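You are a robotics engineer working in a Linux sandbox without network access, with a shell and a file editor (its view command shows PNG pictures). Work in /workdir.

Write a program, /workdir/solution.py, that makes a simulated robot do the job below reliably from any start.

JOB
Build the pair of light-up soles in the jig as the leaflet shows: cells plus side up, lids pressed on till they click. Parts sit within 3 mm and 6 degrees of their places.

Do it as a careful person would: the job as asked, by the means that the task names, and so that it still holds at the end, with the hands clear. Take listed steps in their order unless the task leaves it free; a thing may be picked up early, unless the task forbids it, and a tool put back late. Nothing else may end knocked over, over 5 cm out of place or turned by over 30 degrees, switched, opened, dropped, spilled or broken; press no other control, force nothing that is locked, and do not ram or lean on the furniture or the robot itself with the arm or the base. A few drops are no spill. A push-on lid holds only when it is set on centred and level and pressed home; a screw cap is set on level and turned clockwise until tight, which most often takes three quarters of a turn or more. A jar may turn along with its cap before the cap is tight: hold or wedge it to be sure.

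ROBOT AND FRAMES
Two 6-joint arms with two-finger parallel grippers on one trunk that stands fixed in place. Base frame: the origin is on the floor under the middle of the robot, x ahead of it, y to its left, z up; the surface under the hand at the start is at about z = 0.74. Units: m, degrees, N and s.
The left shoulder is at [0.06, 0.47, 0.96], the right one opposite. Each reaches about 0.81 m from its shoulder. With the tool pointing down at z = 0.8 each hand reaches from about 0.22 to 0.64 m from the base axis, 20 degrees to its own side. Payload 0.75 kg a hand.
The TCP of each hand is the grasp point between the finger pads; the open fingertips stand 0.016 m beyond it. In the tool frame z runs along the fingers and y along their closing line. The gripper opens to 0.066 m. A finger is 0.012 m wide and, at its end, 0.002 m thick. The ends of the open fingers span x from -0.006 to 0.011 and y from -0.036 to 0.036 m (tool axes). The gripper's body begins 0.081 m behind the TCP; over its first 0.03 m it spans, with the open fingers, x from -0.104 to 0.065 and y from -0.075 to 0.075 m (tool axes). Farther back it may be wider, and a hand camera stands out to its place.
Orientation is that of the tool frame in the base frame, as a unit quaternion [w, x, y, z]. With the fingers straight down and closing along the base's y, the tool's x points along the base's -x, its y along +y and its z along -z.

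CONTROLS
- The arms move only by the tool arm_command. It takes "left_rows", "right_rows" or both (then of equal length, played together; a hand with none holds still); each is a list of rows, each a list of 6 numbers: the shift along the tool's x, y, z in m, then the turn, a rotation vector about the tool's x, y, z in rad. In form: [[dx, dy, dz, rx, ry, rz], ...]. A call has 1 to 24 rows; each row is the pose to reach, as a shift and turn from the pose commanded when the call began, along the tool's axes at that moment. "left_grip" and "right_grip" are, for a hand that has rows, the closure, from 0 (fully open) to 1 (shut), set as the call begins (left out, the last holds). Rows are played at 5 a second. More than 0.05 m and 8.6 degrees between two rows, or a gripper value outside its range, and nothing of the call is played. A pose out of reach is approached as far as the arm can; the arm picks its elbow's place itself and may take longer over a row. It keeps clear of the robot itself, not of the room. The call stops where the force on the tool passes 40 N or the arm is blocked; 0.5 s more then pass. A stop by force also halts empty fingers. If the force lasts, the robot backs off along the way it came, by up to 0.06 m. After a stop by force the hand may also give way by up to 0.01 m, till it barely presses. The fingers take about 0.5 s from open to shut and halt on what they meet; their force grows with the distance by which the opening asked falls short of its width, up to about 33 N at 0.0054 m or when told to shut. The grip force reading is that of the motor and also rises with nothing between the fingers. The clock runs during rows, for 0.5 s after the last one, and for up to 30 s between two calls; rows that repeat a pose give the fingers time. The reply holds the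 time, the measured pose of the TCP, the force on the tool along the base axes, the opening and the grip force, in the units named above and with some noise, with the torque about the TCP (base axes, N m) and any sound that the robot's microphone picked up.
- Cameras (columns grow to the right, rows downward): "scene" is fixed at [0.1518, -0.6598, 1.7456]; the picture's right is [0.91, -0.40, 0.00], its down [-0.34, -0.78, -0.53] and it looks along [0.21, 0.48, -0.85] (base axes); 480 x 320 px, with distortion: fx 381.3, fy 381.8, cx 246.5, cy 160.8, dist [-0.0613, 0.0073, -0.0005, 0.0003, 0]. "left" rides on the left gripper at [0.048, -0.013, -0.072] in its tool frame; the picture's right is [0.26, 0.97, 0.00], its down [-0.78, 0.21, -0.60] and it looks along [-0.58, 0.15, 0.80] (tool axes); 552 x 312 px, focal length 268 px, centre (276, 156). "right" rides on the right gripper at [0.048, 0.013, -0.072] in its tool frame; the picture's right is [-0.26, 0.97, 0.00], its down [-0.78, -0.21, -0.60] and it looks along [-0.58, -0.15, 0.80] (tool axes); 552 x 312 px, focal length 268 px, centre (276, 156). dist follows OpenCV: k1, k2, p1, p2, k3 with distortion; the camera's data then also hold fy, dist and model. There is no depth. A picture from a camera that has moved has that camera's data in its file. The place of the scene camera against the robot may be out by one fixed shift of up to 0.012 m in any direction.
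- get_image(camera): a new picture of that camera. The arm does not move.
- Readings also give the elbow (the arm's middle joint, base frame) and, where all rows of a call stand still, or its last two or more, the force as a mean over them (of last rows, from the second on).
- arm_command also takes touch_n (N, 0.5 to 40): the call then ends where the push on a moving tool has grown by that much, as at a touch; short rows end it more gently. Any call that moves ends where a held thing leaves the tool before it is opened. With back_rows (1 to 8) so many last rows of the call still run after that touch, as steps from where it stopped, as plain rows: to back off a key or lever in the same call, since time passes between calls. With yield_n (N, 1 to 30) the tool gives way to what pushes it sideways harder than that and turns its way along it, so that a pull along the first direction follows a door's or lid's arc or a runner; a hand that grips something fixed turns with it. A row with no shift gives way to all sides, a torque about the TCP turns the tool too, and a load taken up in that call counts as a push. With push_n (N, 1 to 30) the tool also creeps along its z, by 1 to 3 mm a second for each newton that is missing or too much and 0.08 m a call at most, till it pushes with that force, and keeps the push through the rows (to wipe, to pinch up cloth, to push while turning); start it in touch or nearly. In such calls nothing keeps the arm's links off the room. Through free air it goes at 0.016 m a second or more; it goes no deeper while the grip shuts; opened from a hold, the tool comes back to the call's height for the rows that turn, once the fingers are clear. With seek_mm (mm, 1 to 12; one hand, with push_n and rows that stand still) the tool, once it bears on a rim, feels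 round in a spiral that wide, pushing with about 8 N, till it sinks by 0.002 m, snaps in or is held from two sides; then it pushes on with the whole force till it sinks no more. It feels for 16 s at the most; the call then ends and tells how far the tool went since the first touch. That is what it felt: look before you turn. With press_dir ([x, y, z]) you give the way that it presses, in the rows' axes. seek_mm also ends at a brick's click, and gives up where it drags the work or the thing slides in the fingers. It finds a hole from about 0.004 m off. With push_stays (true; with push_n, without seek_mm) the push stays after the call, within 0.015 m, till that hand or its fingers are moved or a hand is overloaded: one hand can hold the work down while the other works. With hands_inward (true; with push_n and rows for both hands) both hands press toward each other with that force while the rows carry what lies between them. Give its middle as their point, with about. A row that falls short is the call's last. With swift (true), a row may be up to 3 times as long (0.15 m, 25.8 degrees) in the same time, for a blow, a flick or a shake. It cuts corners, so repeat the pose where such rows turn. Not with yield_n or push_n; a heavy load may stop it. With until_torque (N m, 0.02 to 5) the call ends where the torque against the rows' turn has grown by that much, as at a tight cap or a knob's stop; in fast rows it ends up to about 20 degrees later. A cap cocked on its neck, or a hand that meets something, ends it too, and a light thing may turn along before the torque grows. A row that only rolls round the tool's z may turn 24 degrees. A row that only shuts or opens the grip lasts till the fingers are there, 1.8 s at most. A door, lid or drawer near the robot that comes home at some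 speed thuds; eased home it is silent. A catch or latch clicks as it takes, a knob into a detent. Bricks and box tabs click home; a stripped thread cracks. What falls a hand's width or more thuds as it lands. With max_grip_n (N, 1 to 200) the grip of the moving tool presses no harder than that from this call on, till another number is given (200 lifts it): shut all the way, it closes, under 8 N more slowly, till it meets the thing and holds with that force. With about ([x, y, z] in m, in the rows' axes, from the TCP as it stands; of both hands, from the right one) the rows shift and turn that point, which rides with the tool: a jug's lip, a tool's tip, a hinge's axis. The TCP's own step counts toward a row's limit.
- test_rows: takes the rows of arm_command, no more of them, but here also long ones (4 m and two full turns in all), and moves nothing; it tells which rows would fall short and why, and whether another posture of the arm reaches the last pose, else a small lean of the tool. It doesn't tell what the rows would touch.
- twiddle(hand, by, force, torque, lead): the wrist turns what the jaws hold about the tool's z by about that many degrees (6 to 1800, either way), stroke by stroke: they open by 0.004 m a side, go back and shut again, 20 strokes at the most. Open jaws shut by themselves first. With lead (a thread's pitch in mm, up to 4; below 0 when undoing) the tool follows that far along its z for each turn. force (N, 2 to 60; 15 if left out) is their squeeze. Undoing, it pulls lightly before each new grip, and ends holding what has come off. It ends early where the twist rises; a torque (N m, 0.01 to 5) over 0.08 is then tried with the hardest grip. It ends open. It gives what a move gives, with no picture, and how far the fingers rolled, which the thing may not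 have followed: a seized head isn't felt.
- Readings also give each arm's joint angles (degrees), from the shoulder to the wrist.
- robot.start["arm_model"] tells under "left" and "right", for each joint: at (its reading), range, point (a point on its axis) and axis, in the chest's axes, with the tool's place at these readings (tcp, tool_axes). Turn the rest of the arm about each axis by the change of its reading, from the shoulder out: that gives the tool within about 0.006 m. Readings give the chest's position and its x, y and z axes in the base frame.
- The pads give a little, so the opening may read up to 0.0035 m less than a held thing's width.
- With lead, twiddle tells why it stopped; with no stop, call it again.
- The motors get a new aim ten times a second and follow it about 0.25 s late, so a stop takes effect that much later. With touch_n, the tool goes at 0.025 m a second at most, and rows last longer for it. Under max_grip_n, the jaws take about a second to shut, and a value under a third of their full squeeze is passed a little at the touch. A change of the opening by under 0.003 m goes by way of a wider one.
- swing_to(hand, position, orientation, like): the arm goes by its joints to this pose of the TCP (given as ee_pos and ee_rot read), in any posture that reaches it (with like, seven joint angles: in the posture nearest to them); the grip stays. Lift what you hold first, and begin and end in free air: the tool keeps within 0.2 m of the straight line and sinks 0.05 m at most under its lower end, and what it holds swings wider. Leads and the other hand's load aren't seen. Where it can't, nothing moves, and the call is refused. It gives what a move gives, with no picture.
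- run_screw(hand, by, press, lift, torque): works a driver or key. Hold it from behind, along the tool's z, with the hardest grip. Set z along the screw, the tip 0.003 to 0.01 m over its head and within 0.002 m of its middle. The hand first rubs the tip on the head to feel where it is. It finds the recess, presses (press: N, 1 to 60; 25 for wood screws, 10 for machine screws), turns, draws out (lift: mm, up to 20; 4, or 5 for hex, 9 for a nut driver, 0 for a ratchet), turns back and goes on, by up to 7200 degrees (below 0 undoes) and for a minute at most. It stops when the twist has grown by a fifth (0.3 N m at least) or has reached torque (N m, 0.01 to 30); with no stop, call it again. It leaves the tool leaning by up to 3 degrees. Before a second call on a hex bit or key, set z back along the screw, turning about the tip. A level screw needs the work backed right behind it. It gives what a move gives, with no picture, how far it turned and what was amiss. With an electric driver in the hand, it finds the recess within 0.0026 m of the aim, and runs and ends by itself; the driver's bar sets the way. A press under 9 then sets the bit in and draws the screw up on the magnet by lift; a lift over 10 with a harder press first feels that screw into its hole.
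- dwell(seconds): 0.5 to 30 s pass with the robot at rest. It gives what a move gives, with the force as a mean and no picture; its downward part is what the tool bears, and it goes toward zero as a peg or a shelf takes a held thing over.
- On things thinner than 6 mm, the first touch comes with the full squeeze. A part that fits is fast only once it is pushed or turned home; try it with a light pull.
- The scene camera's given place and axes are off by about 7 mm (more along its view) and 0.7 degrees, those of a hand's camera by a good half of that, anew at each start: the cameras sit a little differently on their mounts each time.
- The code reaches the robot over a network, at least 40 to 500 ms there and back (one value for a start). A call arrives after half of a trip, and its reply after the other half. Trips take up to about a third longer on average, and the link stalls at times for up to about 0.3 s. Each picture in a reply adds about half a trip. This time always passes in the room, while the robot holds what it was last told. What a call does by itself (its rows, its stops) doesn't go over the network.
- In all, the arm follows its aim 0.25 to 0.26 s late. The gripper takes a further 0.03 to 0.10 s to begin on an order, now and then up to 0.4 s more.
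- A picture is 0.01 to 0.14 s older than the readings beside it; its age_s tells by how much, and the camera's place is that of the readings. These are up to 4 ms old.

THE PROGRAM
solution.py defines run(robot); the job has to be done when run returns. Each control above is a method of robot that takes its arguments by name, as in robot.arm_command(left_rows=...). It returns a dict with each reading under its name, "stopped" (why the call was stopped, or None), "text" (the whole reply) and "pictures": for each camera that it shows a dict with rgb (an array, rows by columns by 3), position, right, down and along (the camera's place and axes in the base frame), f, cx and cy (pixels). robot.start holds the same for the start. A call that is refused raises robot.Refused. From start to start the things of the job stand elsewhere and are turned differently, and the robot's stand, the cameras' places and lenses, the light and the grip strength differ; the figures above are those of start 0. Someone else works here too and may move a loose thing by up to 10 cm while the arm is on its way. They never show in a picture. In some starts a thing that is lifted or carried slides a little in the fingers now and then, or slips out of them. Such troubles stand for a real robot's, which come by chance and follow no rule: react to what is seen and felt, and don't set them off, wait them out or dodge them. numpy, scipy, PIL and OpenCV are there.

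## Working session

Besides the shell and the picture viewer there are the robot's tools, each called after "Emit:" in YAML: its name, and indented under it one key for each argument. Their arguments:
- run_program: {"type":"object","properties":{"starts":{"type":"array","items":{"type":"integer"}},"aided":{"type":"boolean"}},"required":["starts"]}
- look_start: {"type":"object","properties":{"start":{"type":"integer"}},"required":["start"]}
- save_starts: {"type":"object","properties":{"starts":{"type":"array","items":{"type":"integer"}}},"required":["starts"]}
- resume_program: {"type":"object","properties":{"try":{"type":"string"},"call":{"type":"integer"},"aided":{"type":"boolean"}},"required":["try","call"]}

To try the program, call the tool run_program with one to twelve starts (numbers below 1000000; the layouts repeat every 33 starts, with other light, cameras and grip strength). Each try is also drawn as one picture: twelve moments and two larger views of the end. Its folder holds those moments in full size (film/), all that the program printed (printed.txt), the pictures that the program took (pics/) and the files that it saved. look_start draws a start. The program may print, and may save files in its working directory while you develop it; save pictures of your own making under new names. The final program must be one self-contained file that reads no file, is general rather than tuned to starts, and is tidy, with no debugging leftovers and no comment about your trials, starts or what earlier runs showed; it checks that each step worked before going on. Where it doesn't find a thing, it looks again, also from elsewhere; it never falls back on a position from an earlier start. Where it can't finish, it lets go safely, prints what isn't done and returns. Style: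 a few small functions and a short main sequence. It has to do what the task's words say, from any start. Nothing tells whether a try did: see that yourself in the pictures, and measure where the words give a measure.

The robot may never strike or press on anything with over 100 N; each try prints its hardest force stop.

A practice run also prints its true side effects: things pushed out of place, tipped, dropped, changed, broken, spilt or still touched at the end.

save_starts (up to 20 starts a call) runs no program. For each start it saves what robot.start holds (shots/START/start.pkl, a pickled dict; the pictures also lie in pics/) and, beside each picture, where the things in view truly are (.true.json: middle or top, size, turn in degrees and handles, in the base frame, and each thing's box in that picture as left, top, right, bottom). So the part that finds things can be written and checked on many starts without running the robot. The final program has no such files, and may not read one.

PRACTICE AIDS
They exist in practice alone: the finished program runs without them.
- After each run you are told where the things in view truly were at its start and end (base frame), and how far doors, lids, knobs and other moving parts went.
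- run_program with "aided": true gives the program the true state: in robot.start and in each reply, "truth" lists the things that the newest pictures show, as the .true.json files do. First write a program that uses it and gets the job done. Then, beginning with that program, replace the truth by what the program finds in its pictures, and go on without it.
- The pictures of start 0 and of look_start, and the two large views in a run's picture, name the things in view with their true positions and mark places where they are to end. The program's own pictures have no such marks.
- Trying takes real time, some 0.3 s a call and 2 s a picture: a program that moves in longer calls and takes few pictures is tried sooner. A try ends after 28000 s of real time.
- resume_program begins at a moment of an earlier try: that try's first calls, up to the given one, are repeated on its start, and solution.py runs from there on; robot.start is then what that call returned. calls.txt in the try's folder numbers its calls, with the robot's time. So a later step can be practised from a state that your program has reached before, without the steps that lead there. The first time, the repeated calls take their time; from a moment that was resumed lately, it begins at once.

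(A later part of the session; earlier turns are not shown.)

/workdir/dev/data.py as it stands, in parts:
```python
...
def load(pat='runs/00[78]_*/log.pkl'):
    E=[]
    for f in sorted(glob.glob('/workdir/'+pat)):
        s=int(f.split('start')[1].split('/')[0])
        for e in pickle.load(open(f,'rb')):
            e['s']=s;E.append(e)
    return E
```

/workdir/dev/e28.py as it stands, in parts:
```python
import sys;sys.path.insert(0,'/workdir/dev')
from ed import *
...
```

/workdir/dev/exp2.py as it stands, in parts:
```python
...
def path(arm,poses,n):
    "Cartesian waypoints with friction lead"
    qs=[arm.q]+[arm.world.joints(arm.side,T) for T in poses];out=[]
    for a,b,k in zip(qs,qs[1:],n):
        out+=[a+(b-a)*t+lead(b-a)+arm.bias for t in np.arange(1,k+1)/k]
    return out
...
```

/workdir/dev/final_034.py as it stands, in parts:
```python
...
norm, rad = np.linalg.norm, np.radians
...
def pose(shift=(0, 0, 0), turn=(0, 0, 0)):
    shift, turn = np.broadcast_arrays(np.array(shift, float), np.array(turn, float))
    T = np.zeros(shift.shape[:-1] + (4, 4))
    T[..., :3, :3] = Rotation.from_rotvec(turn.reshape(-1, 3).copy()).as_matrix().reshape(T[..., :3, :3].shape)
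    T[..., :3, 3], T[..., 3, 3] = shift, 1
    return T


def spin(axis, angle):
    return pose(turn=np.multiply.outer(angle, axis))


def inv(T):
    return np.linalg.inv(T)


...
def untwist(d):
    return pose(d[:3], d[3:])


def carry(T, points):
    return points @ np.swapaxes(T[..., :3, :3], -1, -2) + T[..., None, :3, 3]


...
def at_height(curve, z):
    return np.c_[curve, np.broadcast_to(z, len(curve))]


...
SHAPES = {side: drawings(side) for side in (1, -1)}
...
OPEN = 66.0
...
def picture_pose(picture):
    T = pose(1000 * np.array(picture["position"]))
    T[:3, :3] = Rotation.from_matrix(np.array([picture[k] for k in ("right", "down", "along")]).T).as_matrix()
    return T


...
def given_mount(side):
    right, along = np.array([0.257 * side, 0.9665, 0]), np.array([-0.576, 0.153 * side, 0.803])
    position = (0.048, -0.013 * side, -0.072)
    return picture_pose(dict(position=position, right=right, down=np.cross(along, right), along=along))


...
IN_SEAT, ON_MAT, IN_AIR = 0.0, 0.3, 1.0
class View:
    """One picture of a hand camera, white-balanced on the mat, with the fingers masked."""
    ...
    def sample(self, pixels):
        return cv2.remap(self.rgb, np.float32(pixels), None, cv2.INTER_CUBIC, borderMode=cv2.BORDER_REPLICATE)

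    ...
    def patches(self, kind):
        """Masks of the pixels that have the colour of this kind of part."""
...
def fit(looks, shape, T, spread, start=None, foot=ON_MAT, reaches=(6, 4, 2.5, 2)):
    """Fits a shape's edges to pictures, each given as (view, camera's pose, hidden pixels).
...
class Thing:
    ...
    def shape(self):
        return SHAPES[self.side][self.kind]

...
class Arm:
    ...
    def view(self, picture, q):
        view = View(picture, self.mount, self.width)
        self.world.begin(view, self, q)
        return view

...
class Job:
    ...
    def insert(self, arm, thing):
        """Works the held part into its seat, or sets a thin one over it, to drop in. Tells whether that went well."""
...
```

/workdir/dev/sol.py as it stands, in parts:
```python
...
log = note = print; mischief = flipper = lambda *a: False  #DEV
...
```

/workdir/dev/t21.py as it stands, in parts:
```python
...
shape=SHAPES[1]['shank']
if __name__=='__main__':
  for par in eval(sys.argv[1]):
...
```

View /workdir/v/a.png

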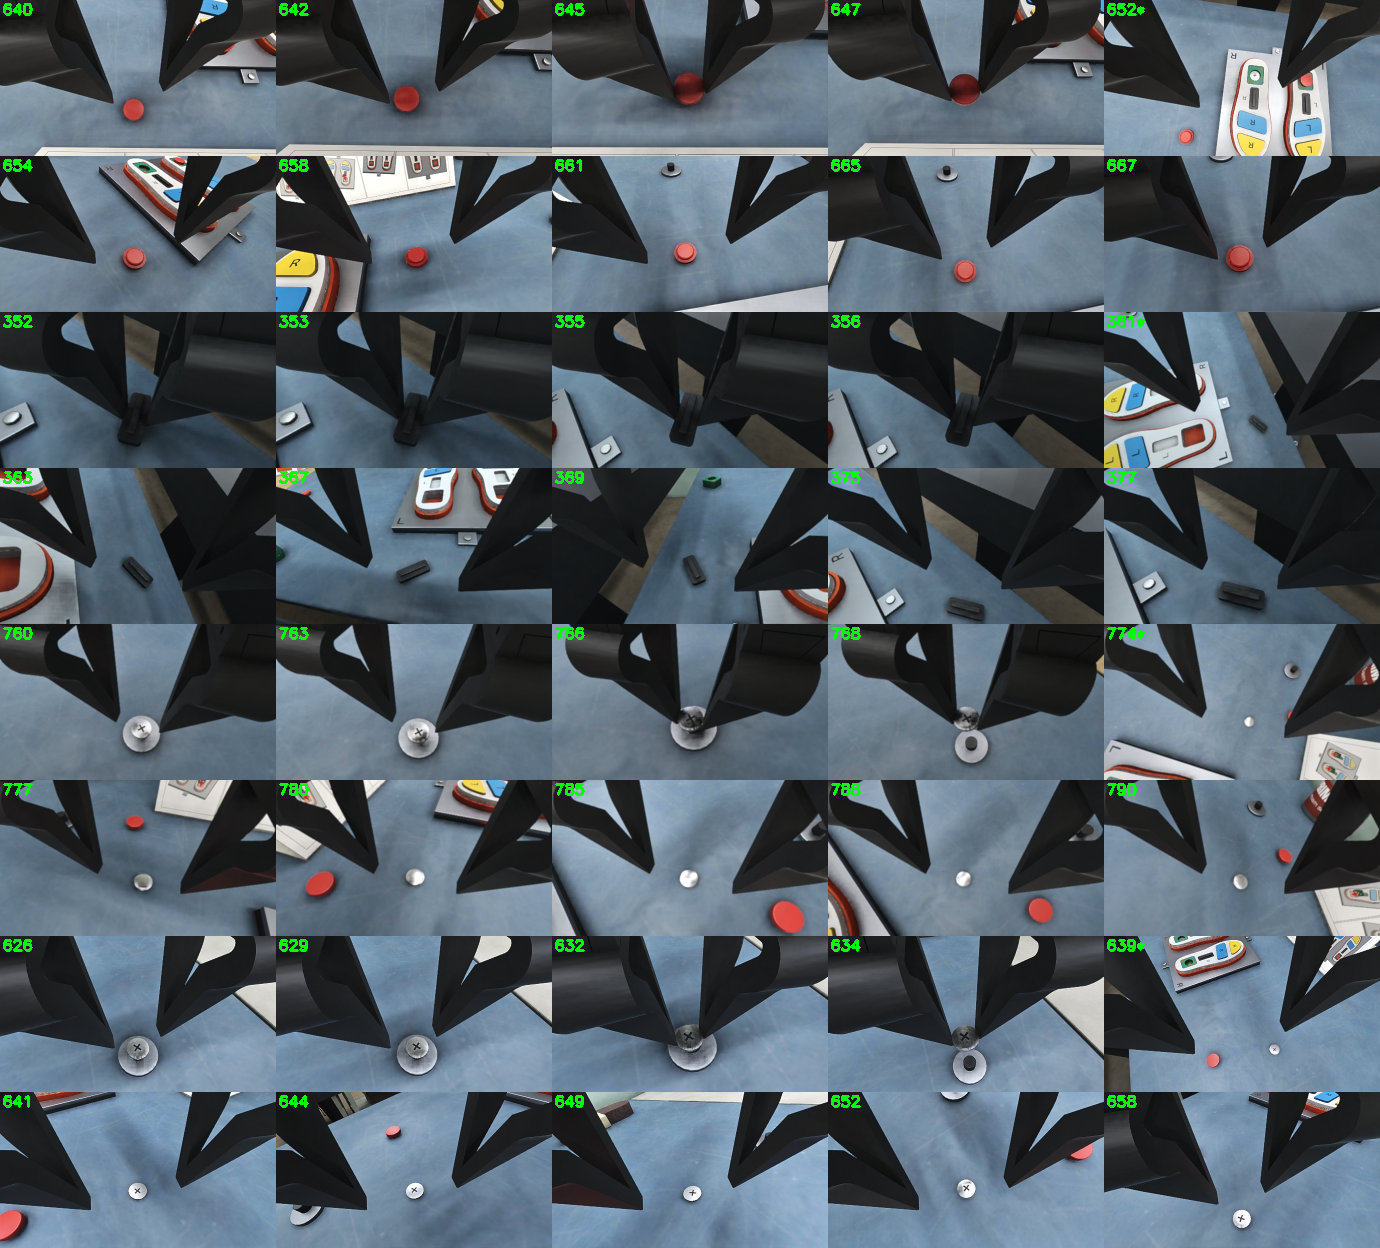

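```bash
cd /workdir; grep -n "def plus_contrast" -A16 dev/src/b_see.py; grep -n "def coloured" -A14 dev/src/b_see.py; grep -n "class View" -A52 dev/src/b_see.py; grep -n '"lid"' dev/src/[a-e]*.py | cut -c1-190; grep -n "class Shape" -A32 dev/src/a_base.py; grep -n "^class Thing" -A52 dev/src/c_world.py; sed -n 85,100p dev/devlib.py
```

```text
202:def plus_contrast(view, cell):
203-    """How clearly four dark spokes meet near the middle of a cell's top."""
204-    middles = np.mgrid[-3.5:3.6:0.5, -3.5:3.6:0.5].reshape(2, -1).T
205-    rings = (middles[:, None] + 2.6 * spin(Z, np.arange(48) * np.pi / 24)[:, :2, 0]).reshape(-1, 2)
206-    pixels = view.pixels(carry(inv(view.camera) @ cell.T, at_height(rings, cell.shape.height)))
207-    light = np.log(view.sample(pixels.reshape(-1, 48, 2)).sum(2).clip(0) + 30)
208-    spokes = np.minimum(np.roll(light, 6, 1), np.roll(light, -6, 1)) - light
209-    return spokes.reshape(-1, 4, 12).min(1).max()
210-
211-
212-def mark_match(view, M, shape, strokes):
213-    """How well dark strokes show in the middle of a part's top."""
214-    grid = np.stack(np.meshgrid(*[np.arange(-7.5, 7.6, 0.5)] * 2), -1).reshape(-1, 2)
215-    patch = view.sample(view.pixels(carry(M, at_height(grid, shape.height))).reshape(31, 31, 2)).sum(2)
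216-    mark = np.zeros((25, 25), np.uint8)
217-    lines = [np.int32(np.round((np.array(stroke) * 2 + 12) * 8)) for stroke in strokes]
218-    cv2.polylines(mark, lines, False, 255, 2, cv2.LINE_AA, 3)
193:def coloured(view, kind, shape, T):
194-    """The share of a ring just inside a part's outline that has the part's colour."""
195-    inset = 1.6 if shape.holes else max(1.6, 2.6 * norm((T - view.camera)[:3, 3]) / view.f)
196-    ring = grown(shape.holes[0], -8) if kind == "jig" else grown(shape.rim, -inset)
197-    pixels = view.pixels(carry(inv(view.camera) @ T, at_height(ring, shape.height)))
198-    other = view.fingers | ~np.any(view.patches(kind), axis=0)
199-    return view.shows(pixels, other).sum() / max(1, view.shows(pixels, view.fingers).sum())
200-
201-
202-def plus_contrast(view, cell):
203-    """How clearly four dark spokes meet near the middle of a cell's top."""
204-    middles = np.mgrid[-3.5:3.6:0.5, -3.5:3.6:0.5].reshape(2, -1).T
205-    rings = (middles[:, None] + 2.6 * spin(Z, np.arange(48) * np.pi / 24)[:, :2, 0]).reshape(-1, 2)
206-    pixels = view.pixels(carry(inv(view.camera) @ cell.T, at_height(rings, cell.shape.height)))
207-    light = np.log(view.sample(pixels.reshape(-1, 48, 2)).sum(2).clip(0) + 30)
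9:class View:
10-    """One picture of a hand camera, white-balanced on the mat, with the fingers masked."""
11-
12-    def __init__(self, picture, mount, width):
13-        self.f, self.centre = picture["f"], np.array([picture["cx"], picture["cy"]]) - 0.5
14-        self.rgb = np.array(picture["rgb"], np.float32)
15-        self.size = np.array(self.rgb.shape[1::-1])
16-        self.camera, self.arm = None, None
17-        self.fingers = self.mask([carry(inv(mount), finger(piece, sign, width))
18-                                  for sign in (1, -1) for piece in FINGER_PIECES], 4)
19-        soft = cv2.GaussianBlur(self.rgb, (0, 0), 1) + 8
20-        chroma = np.log(soft / MAT)
21-        like_mat = (np.ptp(chroma, axis=2) < 0.17) & (abs(chroma[..., 1]) < 0.5) & ~self.fingers
22-        gain = (MAT + 8) / np.median(soft[like_mat], axis=0) if like_mat.mean() > 0.1 else np.ones(3)
23-        self.rgb *= np.float32(gain)
24-        soft *= np.float32(gain)
25-        self.light = soft[..., 1]
26-        self.red, self.blue = np.log(soft[..., 0] / self.light), np.log(soft[..., 2] / self.light)
27-        self.grey = (abs(self.red) < 0.13) & (abs(self.blue) < 0.12) & (self.blue - self.red < 0.12)
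28-        self.mat = (abs(self.red + 0.16) < 0.1) & (abs(self.blue - 0.11) < 0.08) & ~self.grey & ~self.fingers
29-
30-    def pixels(self, points):
31-        return self.f * points[..., :2] / np.maximum(points[..., 2:], 3) + self.centre
32-
33-    def on_plane(self, pixels, z):
34-        rays = np.c_[(pixels - self.centre) / self.f, np.ones(len(pixels))] @ self.camera[:3, :3].T
35-        return self.camera[:2, 3] + rays[:, :2] * ((z - self.camera[2, 3]) / np.minimum(rays[:, 2], -1e-3))[:, None]
36-
37-    def mask(self, bodies, margin):
38-        mask = np.zeros(self.rgb.shape[:2], np.uint8)
39-        for points in bodies:
40-            if points[:, 2].min() > -25:
41-                cv2.fillConvexPoly(mask, cv2.convexHull(self.pixels(points).round().astype(np.int32)), 1)
42-        return cv2.dilate(mask, np.ones((2 * margin + 1,) * 2, np.uint8)) > 0
43-
44-    def shows(self, pixels, hidden):
45-        at = np.clip(pixels, 0, self.size - 1).round().astype(int)
46-        return ((pixels > 3) & (pixels < self.size - 4)).all(-1) & ~hidden[at[..., 1], at[..., 0]]
47-
48-    def takes_in(self, spots):
49-        """Which spots of the bench the picture shows well, with their surroundings."""
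50-        around = carry(inv(self.camera), spots[:, None] + at_height(circle(2) * 30, 0))
51-        steep = norm(spots - self.camera[:3, 3], axis=1) < min(480, 1.7 * (self.camera[2, 3] - TABLE))
52-        return self.shows(self.pixels(around), self.fingers).all(1) & steep
53-
54-    def sample(self, pixels):
55-        return cv2.remap(self.rgb, np.float32(pixels), None, cv2.INTER_CUBIC, borderMode=cv2.BORDER_REPLICATE)
56-
57-    def edges(self, pixels, across, tint, reach):
58-        """Offsets along `across` to the nearest strong fall of the tint, and how strong that is."""
59-        steps = np.arange(-reach - 1.5, reach + 1.6, 0.5)
60-        line, along = pixels[:, None] + steps[:, None] * across[:, None], across[:, None, ::-1] * [1, -1]
61-        colours = sum(self.sample(line + k * along) for k in (-1, 0, 1)) / 3
dev/src/a_base.py:166:        "lid": (circle(25.3), 9.2, (2, -1, -1), (), 3.8),
dev/src/a_base.py:175:ROUND = ("cell", "cell rest", "lid")
dev/src/b_see.py:82:            "lid": lambda: [(red > 0.22) & (blue > -0.3 * red)],
dev/src/d_plan.py:18:          "cell": 4.2, "lid": 3.8}
dev/src/d_plan.py:21:         "toe cushion": (10, [90, 220, 340]), "heel light": (8, [45, 135, 225, 315]), "lid": (12, range(0, 360, 15))}
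dev/src/d_plan.py:76:    rim = at_height(thing.shape.rim * (0.8 if thing.kind == "lid" else 1), 0)
137:class Shape:
138-    """A part as a prism, with the edges that a camera sees. The tint grows from the surroundings to the part."""
139-
140-    def __init__(self, rim, height, tint, holes=(), foot=0.0, side=1):
141-        def mirrored(curve):
142-            return (curve * [side, 1])[::side]
143-
144-        self.rim, self.height, self.tint, self.foot = mirrored(rim), height, np.array(tint, float), foot
145-        self.holes, self.dark = [mirrored(hole) for hole in holes], max(tint) < 0
146-        edges = [(self.rim, height, 1, 0), (self.rim, foot, 1, 1)] + [(hole, height, -1, 2) for hole in self.holes]
147-        self.points = np.vstack([at_height(curve, z) for curve, z, _, _ in edges])
148-        self.normals = np.vstack([at_height(sign * normals(curve), 0) for curve, _, sign, _ in edges])
149-        self.group = np.concatenate([np.full(len(curve), group) for curve, _, _, group in edges])
150-        self.hull = self.points[self.group < 2][::3]
151-        self.radius = norm(self.rim, axis=1).max()
152-        self.step = norm(self.rim[1] - self.rim[0])
153-
154-
155-def drawings(side):
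156-    inlay = {kind: grown(curve, -GAP) for kind, (_, curve) in POCKETS.items()}
157-    tray = grown(SOLE, 4.74) + JIG_POCKET
158-    parts = {
159-        "jig": (rounded(223.5, 229.5, 0.3, 4), 12.8, (1, 0.3, 0), [tray, (tray * [-1, 1])[::-1]]),
160-        "outsole": (grown(SOLE, 3.74), 14, (1, 0, -0.8), [grown(SOLE, 0.83)]),
161-        "midsole": (SOLE, 18.05, (1, 1, 1), [curve + at for at, curve in POCKETS.values()]),
162-        "toe cushion": (inlay["toe cushion"], 9, (1, 1, -2)),
163-        "ball cushion": (inlay["ball cushion"], 9, (-1.3, 0, 1)),
164-        "shank": (inlay["shank"], 5.5, (-1, -1, -1)),
165-        "heel light": (grown(inlay["heel light"], 0.1), 16.5, (-1, 2, -0.8), [circle(21.55)]),
166-        "lid": (circle(25.3), 9.2, (2, -1, -1), (), 3.8),
167-        "cell": (circle(19.8), 3.1, (0, 0, 0)),
168-        "cell rest": (circle(39.3), 3.3, (0, 0, 0)),
169-    }
12:class Thing:
13-    def __init__(self, kind, side):
14-        self.kind, self.side, self.T = kind, side, None
15-        self.slot, self.score, self.askew, self.tried = None, 0.0, False, []
16-        self.seat, self.local, self.fitted = None, None, False
17-
18-    @property
19-    def shape(self):
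20-        return SHAPES[self.side][self.kind]
21-
22-    @property
23-    def top(self):
24-        return (self.T @ pose(self.shape.height * Z))[:3, 3]
25-
26-    @property
27-    def goal(self):
28-        return self.seat.T @ self.local
29-
30-    @property
31-    def depth(self):
32-        """How far the part goes into its seat."""
33-        return self.seat.shape.height - self.local[2, 3]
34-
35-    @property
36-    def foot(self):
37-        return IN_SEAT if self.seat or self.askew and not self.shape.dark else ON_MAT
38-
39-    def proud(self, T):
40-        """How far the highest point of the part's foot is from home, with the part at T."""
41-        return carry(inv(self.goal) @ T, at_height(self.shape.rim, 0))[:, 2].max()
42-
43-    def astray(self, T):
44-        """How far the part lies to the side of its place, with the part at T."""
45-        return norm((inv(self.goal) @ T)[:2, 3])
46-
47-    def covers(self, T, margin=5):
48-        """Whether a place lies within the thing's outline."""
49-        return cv2.pointPolygonTest(np.float32(self.shape.rim), (inv(self.T) @ T)[:2, 3], True) > -margin
50-
51-    def stack(self):
52-        return [self] + (self.seat.stack() if self.seat else [])
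53-
54-    def alike(self, T):
55-        """The poses in which the part looks the same as in T."""
56-        return T @ spin(Z, rad(np.array(TURNS.get(self.kind, (0,)), float)))
57-
58-    def nearest(self, T):
59-        return max(self.alike(T), key=lambda M: M[:3, 0] @ self.T[:3, 0])
60-
61-
62-class World:
63-    """A Kalman filter over the arms' reading errors and the things' poses."""
64-
def pic_of(d,n):
    import glob,json
    calls=[int(l.split()[0]) for l in open(d+'/calls.txt') if 'get_image' in l]
    files=sorted((f for f in glob.glob(d+'/pics/*.png') if int(os.path.basename(f).split('_')[0])>0),key=lambda f:int(os.path.basename(f).split('_')[0]))
    f=files[calls.index(n)];p=json.load(open(f[:-3]+'json'));p['rgb']=cv2.imread(f)[...,::-1];p['n']=n
    side=1 if 'left' in f else -1
    return side,p,inverse(side,picture_pose(p)@inv(given_mount(side)))
```

```bash
cd /workdir; for s in 133 145 147 150; do echo $s; grep -h "FACE\|FLIPPED\|FOUND\|CRASH" runs/033_start$s/log.txt | grep -v " lid " | sed 's/np.float64//; s/\(\.[0-9][0-9]\)[0-9]*/\1/g; s/^\[[0-9 ]*\] //' | awk '{printf "%s\n", substr($0,1,95)}' | grep -v FLIPPED; done
```

```text
133
CRASH l last):
FACE toe cushion 1 False [255.8 -82.  740.1] 0.00 <257 -81 z0-9 yaw-85 tilt0>
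FOUND toe cushion [(-1, (0.96))] 1 <541 -384 z0-9 yaw-13 tilt180>
FACE toe cushion -1 False [ 537.3 -386.8  740. ] 0.00 <256 55 z0-9 yaw157 tilt0>
FOUND toe cushion [(1, (1.95))] -1 <256 55 z0-9 yaw157 tilt0>
FACE heel light 1 False [ 264.9 -141.8  740.2] 0.00 <266 -141 z0-17 yaw79 tilt0>
FOUND heel light [] 1 <283 -120 z0-17 yaw-140 tilt180>
FACE heel light 1 False [ 273.7 -106.9  740. ] 0.00 <283 -120 z0-17 yaw-140 tilt180>
FACE ball cushion -1 False [ 362.3 -313.   740. ] 0.00 <365 -311 z0-9 yaw-150 tilt0>
FOUND ball cushion [(1, (1.18))] -1 <430 -316 z0-9 yaw-156 tilt180>
FACE ball cushion 1 False [ 428.  -317.6  740. ] 0.00 <511 461 z0-9 yaw-90 tilt0>
FOUND ball cushion [(1, (1.12))] 1 <511 461 z0-9 yaw-90 tilt0>
145
FACE shank 1 True [ 291.2 -207.3  740.7] 25.28 <281 -210 z0-9 yaw44 tilt0>
FOUND shank [(1, (0.91))] 1 <300 -304 z0-9 yaw-142 tilt0>
FACE shank 1 False [ 309.3 -297.5  740. ] 0.00 <300 -304 z0-9 yaw-142 tilt0>
FOUND shank [(1, (0.81))] 1 <331 -204 z0-16 yaw-150 tilt90>
FACE toe cushion 1 False [ 316.7 -454.8  740. ] 0.00 <306 -461 z0-9 yaw162 tilt0>
FOUND toe cushion [(-1, (1.07))] 1 <332 -270 z0-9 yaw-139 tilt180>
FACE toe cushion -1 False [ 339.6 -263.3  740. ] 0.00 <311 327 z0-9 yaw154 tilt0>
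FOUND toe cushion [(1, (0.78))] -1 <311 327 z0-9 yaw154 tilt0>
FACE heel light 1 False [ 562.1 -476.3  740.1] 0.00 <550 -488 z0-17 yaw43 tilt0>
FOUND heel light [] 1 <494 -467 z0-37 yaw-35 tilt90>
FACE heel light 1 False [ 507.2 -457.6  740. ] 0.00 <494 -467 z0-37 yaw-35 tilt90>
FACE ball cushion 1 False [386.5 446.2 740. ] 0.00 <397 440 z0-9 yaw81 tilt0>
FOUND ball cushion [(-1, (0.77))] 1 <456 333 z0-27 yaw-96 tilt160>
FACE ball cushion -1 True [449.2 339.8 748.9] 19.82 <297 -10 z0-9 yaw-40 tilt0>
FOUND ball cushion [(1, (1.94))] -1 <297 -10 z0-9 yaw-40 tilt0>
147
FACE shank 1 False [ 354.8 -524.1  740. ] 0.00 <346 -530 z0-9 yaw-164 tilt0>
FOUND shank [(1, (0.86))] 1 <486 -465 z0-9 yaw-23 tilt180>
FACE shank 1 True [ 493.3 -456.1  742.7] 0.98 <486 -465 z0-9 yaw-23 tilt180>
FOUND shank [(1, (0.95))] 1 <464 -444 z0-9 yaw160 tilt0>
FACE toe cushion 1 False [ 601.4 -105.7  740.1] 0.00 <602 -117 z0-9 yaw90 tilt0>
FOUND toe cushion [] 1 <645 -318 z-10-35 yaw-125 tilt90>
FACE toe cushion 1 False [ 643.5 -304.2  740. ] 0.00 <645 -318 z-10-35 yaw-125 tilt90>
FACE heel light 1 False [ 243.9 -304.4  740. ] 0.00 <240 -308 z0-17 yaw-1 tilt0>
FOUND heel light [] 1 <333 -430 z0-31 yaw165 tilt90>
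FACE heel light 1 False [ 336.7 -422.3  740. ] 0.00 <333 -430 z0-31 yaw165 tilt90>
FACE ball cushion -1 False [ 272.  -226.4  740. ] 0.00 <270 -230 z0-9 yaw17 tilt0>
FOUND ball cushion [(1, (1.39))] -1 <589 -24 z0-9 yaw121 tilt180>
FACE ball cushion 1 False [586.2 -13.2 740. ] 0.00 None
FOUND ball cushion [(1, (1.13))] 1 None
150
FACE shank 1 False [282.3 108.5 740. ] 0.00 <280 109 z0-9 yaw19 tilt0>
FOUND shank [(1, (0.76))] 1 <502 -422 z0-9 yaw42 tilt180>
FACE shank 1 True [ 503.7 -421.1  742.9] 1.97 <502 -422 z0-9 yaw42 tilt180>
FOUND shank [(1, (0.94))] 1 <275 -132 z0-9 yaw44 tilt0>
FACE toe cushion 1 False [272.  -30.9 740. ] nan <269 -31 z0-9 yaw-24 tilt0>
FOUND toe cushion [(-1, (1.17))] 1 <511 -470 z0-9 yaw-116 tilt180>
FACE toe cushion -1 False [ 512.4 -468.8  740. ] 0.00 <305 187 z0-9 yaw-151 tilt0>
FOUND toe cushion [(1, (1.95))] -1 <305 187 z0-9 yaw-151 tilt0>
FACE heel light 1 True [530.5 427.5 742.6] 0.52 <529 427 z0-17 yaw141 tilt0>
FOUND heel light [] 1 <488 457 z0-17 yaw-140 tilt180>
FACE heel light 1 False [505.6 451.4 740. ] nan <488 457 z0-17 yaw-140 tilt180>
FACE ball cushion -1 False [618.3 -54.2 740.1] 0.00 <615 -54 z0-9 yaw-156 tilt0>
FOUND ball cushion [(1, (1.25))] -1 <273 -87 z0-9 yaw-78 tilt180>
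FACE ball cushion 1 False [275.3 -86.5 740. ] 0.00 <261 261 z0-9 yaw-31 tilt0>
FOUND ball cushion [(-1, (1.94))] 1 <261 261 z0-9 yaw-31 tilt0>
```

```bash
cd /workdir; cat > dev/lidd.py <<'EOF'
"""Collects close views of lids with single-view fits."""
import sys;sys.path.insert(0,'/workdir/dev')
from final_034 import *
import glob,json,os,pickle
cv2.setNumThreads(1)
out=[];S=SHAPES[1]['lid']
for d in sys.argv[2:]:
    calls=[int(l.split()[0]) for l in open(d+'/calls.txt') if 'get_image' in l]
    files=sorted((f for f in glob.glob(d+'/pics/*.png') if int(os.path.basename(f).split('_')[0])>0),key=lambda f:int(os.path.basename(f).split('_')[0]))
    for n,f in list(zip(calls,files))[(0 if '033' in d else -110 if '176' in d else -55):]:
        p=json.load(open(f[:-3]+'json'));p['rgb']=cv2.imread(f)[...,::-1];side=1 if 'left' in f else -1
        v=View(p,given_mount(side),OPEN);v.camera=picture_pose(p)
        m=np.uint8(np.any(v.patches('lid'),axis=0));k,lab,st,cen=cv2.connectedComponentsWithStats(cv2.morphologyEx(m,cv2.MORPH_OPEN,np.ones((7,7))))
        for i in range(1,k):
            a=st[i,4]
            if not 1100<a<3200 or a<0.65*st[i,2]*st[i,3]: continue
            z=v.f*26.5/max(st[i,2:4]);c=v.camera@np.r_[(cen[i]-v.centre)/v.f*z,z,1]
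            T=pose(c[:3]-[0,0,7.5])
            dd,_,share,count=fit([(v,v.camera,v.fingers)],S,T,np.diag(np.r_[4,4,10,rad([3,3,3])]**2),None,IN_SEAT,(6,4,3,2,2))
            T=T@untwist(dd)
            if share<.85 or count<.9*len(S.rim): continue
            u=v.pixels(carry(inv(v.camera)@T,np.array([[0,0,9.2]])))[0].round().astype(int)
            if not(45<u[0]<507 and 45<u[1]<267): continue
            out.append((os.path.basename(d),n,v.rgb[u[1]-45:u[1]+45,u[0]-45:u[0]+45].astype(np.float16),v.f,v.centre-(u-45),v.camera,T))
pickle.dump(out,open(sys.argv[1],'wb'));print(len(out))
EOF
time (python3 dev/lidd.py /tmp/l1.pkl runs/033_start* runs/038_start* & python3 dev/lidd.py /tmp/l2.pkl runs/034_start* runs/037_start*; wait)
cat > dev/lide.py <<'EOF'
import sys;sys.path.insert(0,'/workdir/dev')
from final_034 import *
import pickle
D=pickle.load(open('/tmp/l1.pkl','rb'))+pickle.load(open('/tmp/l2.pkl','rb'))
def mk(e):
    v=View.__new__(View);v.rgb,v.f,v.centre,v.camera=np.float32(e[2]),*e[3:6];t=Thing('lid',1);t.T=e[6];return v,t
def plug(view,lid,hi=10.6,q=50):
    rings=np.arange(6,hi,0.5)[:,None,None]*spin(Z,np.arange(48)*np.pi/24)[:,:2,0]
    pixels=view.pixels(carry(inv(view.camera)@lid.T,at_height(rings.reshape(-1,2),lid.shape.height)))
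    light=np.log(view.sample(pixels.reshape(-1,48,2)).sum(2).clip(0)+30)
    return np.percentile((light[:-3]-light[3:]).max(0),q)
def sheet(items,path):
    L=[]
    for e,txt in items:
        im=np.uint8(np.float32(e[2]).clip(0,255))[...,::-1].copy();cv2.putText(im,txt,(0,10),0,.36,(0,255,0),1);cv2.putText(im,f'{e[0][-3:]}/{e[1]}',(0,86),0,.36,(0,255,255),1);L.append(im)
    while len(L)%15:L.append(L[0]*0)
    cv2.imwrite(path,np.vstack([np.hstack(L[i:i+15]) for i in range(0,len(L),15)]))
if __name__=='__main__':
    s=np.array([plug(*mk(e)) for e in D]);o=np.argsort(-s);print(len(s),np.percentile(s,[10,50,75,85]))
    sheet([(D[i],f'{s[i]:.3f}') for i in o[:165]],'/workdir/v/a.png')
EOF
python3 dev/lide.py
```

```text
275
245
520 [-0.00255585  0.01112425  0.02333558  0.03719776]
real	1m16.119s
user	1m58.547s
sys	0m11.285s
```

View /workdir/v/a.png

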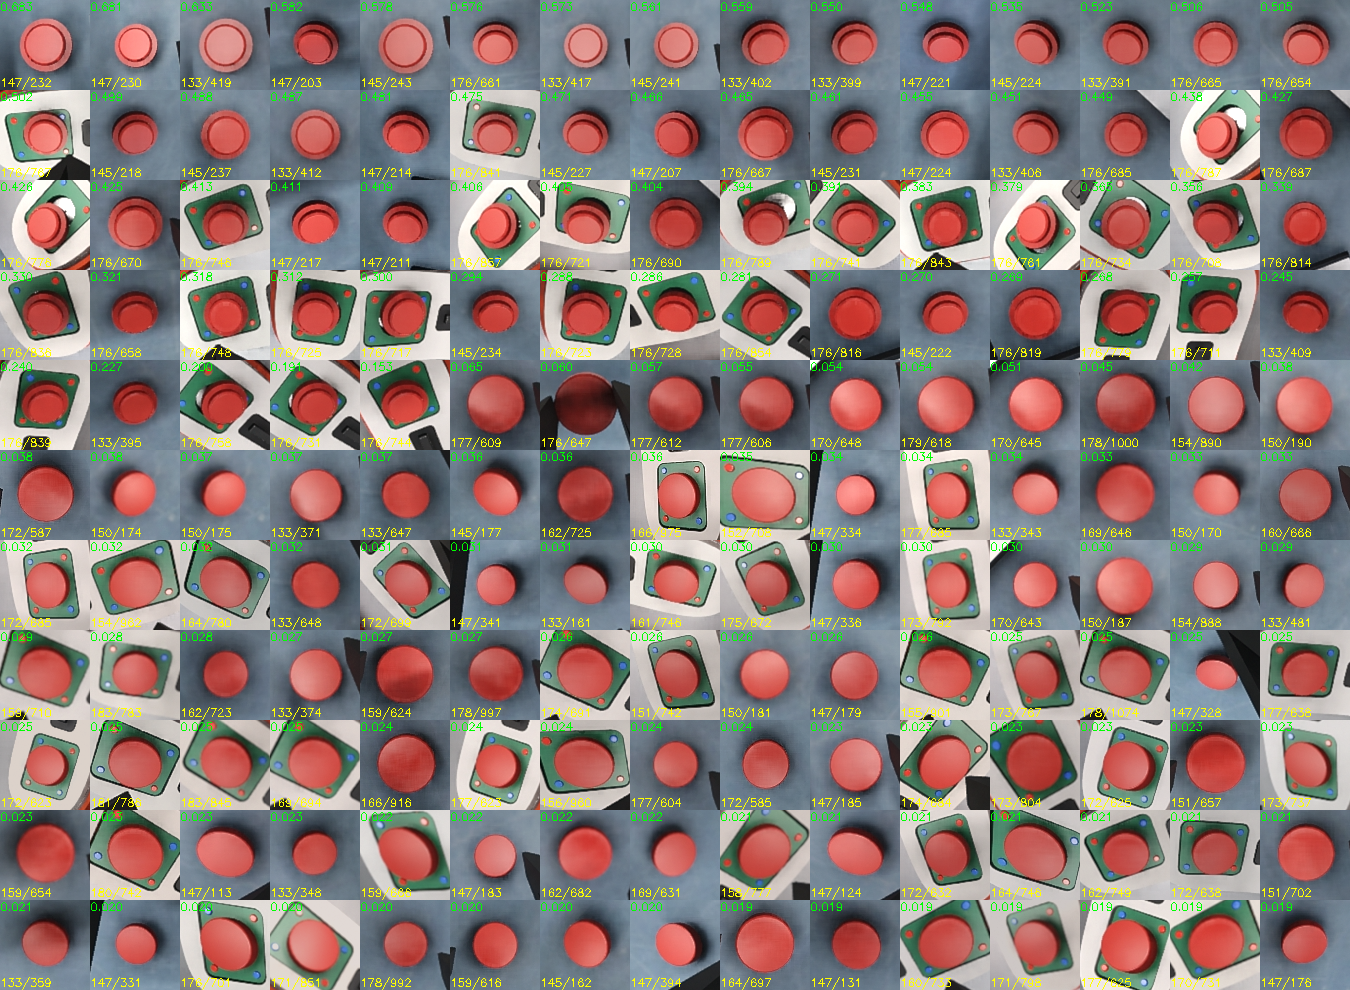

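```bash
cd /workdir; cat > /tmp/r.py <<'EOF'
import sys;sys.path.insert(0,'/workdir/dev')
from lide import *
s=np.array([plug(*mk(e)) for e in D]);up=s>.1;rng=np.random.default_rng(0)
for hi,q in ((10.6,50),(10.1,50),(10.6,65),(10.1,65),(9.6,65)):
  o=[]
  for shift,blur in ((0,0),(1,0),(2,0),(0,1.2),(1,1.2)):
    r=[]
    for e in D:
        v,t=mk(e);a=rng.uniform(0,6.3);t.T=t.T@pose((shift*np.cos(a),shift*np.sin(a),0))
        if blur: v.rgb=cv2.GaussianBlur(v.rgb,(0,0),blur)
        r.append(plug(v,t,hi,q))
    r=np.array(r);o.append('%.3f/%.3f|%.3f/%.3f'%(np.percentile(r[~up],95),r[~up].max(),r[up].min(),np.percentile(r[up],10)))
  print(hi,q,'  '.join(o))
EOF
python3 /tmp/r.py; grep -n "def somersault" -A17 dev/src/d_plan.py; grep -n "def route" -A47 dev/src/d_plan.py | cut -c1-150
```

```text
10.6 50 0.033/0.065|0.153/0.262  0.032/0.071|0.177/0.249  0.040/0.093|0.137/0.199  0.027/0.055|0.108/0.154  0.030/0.056|0.104/0.152
10.1 50 0.031/0.065|0.153/0.228  0.031/0.067|0.160/0.223  0.033/0.073|0.119/0.174  0.026/0.055|0.108/0.151  0.026/0.068|0.096/0.152
10.6 65 0.038/0.113|0.370/0.414  0.039/0.107|0.357/0.410  0.051/0.110|0.297/0.348  0.030/0.094|0.205/0.257  0.036/0.088|0.196/0.254
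10.1 65 0.036/0.113|0.370/0.414  0.036/0.101|0.344/0.423  0.040/0.097|0.137/0.306  0.029/0.094|0.168/0.257  0.030/0.087|0.198/0.253
9.6 65 0.036/0.102|0.360/0.406  0.036/0.093|0.164/0.346  0.034/0.091|0.122/0.273  0.029/0.091|0.164/0.256  0.029/0.078|0.181/0.230
236:def somersault(room, cell):
237-    """The leg that takes a cell with the hand leaning one way and stands it on edge with it leaning the other."""
238-    heights, spots, found = room.heights(cell), room.free_spots(cell, 40), []
239-    spots = spots[spots[:, 2, 3] < TABLE + 1][::5] @ spin(Z, yaw_of(cell.T))
240-    for grasp in (Grasp(*fields) for fields in zip(*grasps("cell", 1)) if abs(fields[0][2, 0]) > 0.55):
241-        upright = raised(spots @ spin(grasp.T[:3, 1], -rad(84) * np.sign(grasp.T[2, 0])), cell.shape.radius - 1.5)
242-        for side in (1, -1):
243-            cost = grasp.cost + doubts(cell, side, grasp.T)
244-            cost += strain(room.world, side, heights, (cell.T @ grasp.T)[None], grasp.opening)[0]
245-            if cost < np.inf:
246-                costs = cost + strain(room.world, side, heights, upright @ grasp.T, grasp.opening)
247-                found.append((costs.min(), Leg(side, grasp, upright[costs.argmin()], False)))
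248-    cost, leg = min(found, key=lambda f: f[0], default=(np.inf, None))
249-    if cost == np.inf:
250-        raise Trouble("the cell can't be turned plus side up")
251-    return leg
187:def route(room, thing, goal):
188-    """The first leg of the cheapest way to get a part to its goal: straight there, or with a stop on the mat.
189-
190-    A part that lies askew always stops on the mat.
191-    """
192-    world, heights, options = room.world, room.heights(thing), grasps(thing.kind, thing.side)
193-    goals, count = thing.alike(goal), len(options.cost)
194-
195-    def costs_at(poses, widths, sink):
196-        return np.hstack([options.cost + doubts(thing, side, options.T)
197-                          + strain(world, side, heights, poses[:, None] @ options.T, widths, sink) for side in (1, -1)])
198-
199-    def leg(k, spot=None):
200-        target = goals[ends[:, k].argmin()] if spot is None else spot
201-        return Leg(1 if k < count else -1, Grasp(*(field[k % count] for field in options)), target, spot is None)
202-
203-    def at_spots(costs, spots, breadth):
204-        best = np.array([k for half in (0, count) for k in half + np.argsort(costs[half:half + count])[:breadth]])
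205-        table = np.full((len(best), len(spots)), np.inf)
206-        for row, cost, (side, grasp, _, _) in zip(table, costs[best], map(leg, best)):
207-            near = (norm(spots[:, :3, 3] - shoulder(side), axis=1) < 830) & (cost < np.inf)
208-            row[near] = cost + 0.5 * strain(world, side, heights, spots[near] @ grasp.T, grasp.opening)
209-        return table.min(0), best[table.argmin(0)]
210-
211-    sink = DEPTHS[thing.kind] + 8 * (thing.kind in ("cell", "heel light"))
212-    starts = costs_at(thing.T[None], options.opening, 1.5 + thing.askew * DEPTHS[thing.kind] / 3)[0]
213-    ends = costs_at(goals, options.width + 4, sink)
214-    if "cushion" in thing.kind:
215-        tips = goal @ np.array([tipped(thing, way) for way in leads(thing)])
216-        ends = np.minimum(ends, 3 + costs_at(tips, options.width + 4, sink).min(0))
217-    direct = 0.3 * starts + ends.min(0) + 1000 * thing.askew
218-    cheapest, first_leg = direct.min(), leg(direct.argmin())
219-    route.legs = [first_leg]  #DEV
220-    for enough, space, breadth in ((2.5, 14, 12), (7, 8, 70)):
221-        spots = room.free_spots(thing, space) if cheapest > enough else []
222-        if len(spots):
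223-            first, givers = at_spots(0.4 * starts, spots, breadth)
224-            second, _ = at_spots(1.3 * ends.min(0), spots, breadth)
225-            costs = 2.6 - space / 10 + first + second + 0.5 * (spots[:, 2, 3] > TABLE + 1)
226-            costs += norm(spots[:, :2, 3] - goal[:2, 3], axis=1) / 2000
227-            costs += 3 * (norm(spots[:, :2, 3] - thing.T[:2, 3], axis=1) < 10)
228-            if costs.min() < cheapest:
229-                cheapest, first_leg = costs.min(), leg(givers[costs.argmin()], spots[costs.argmin()])
230-    route.why = cheapest, starts.min(), ends.min()  #DEV
231-    if cheapest == np.inf:
232-        raise Trouble(f"the {thing.kind} is out of reach")
233-    return first_leg
234-
```

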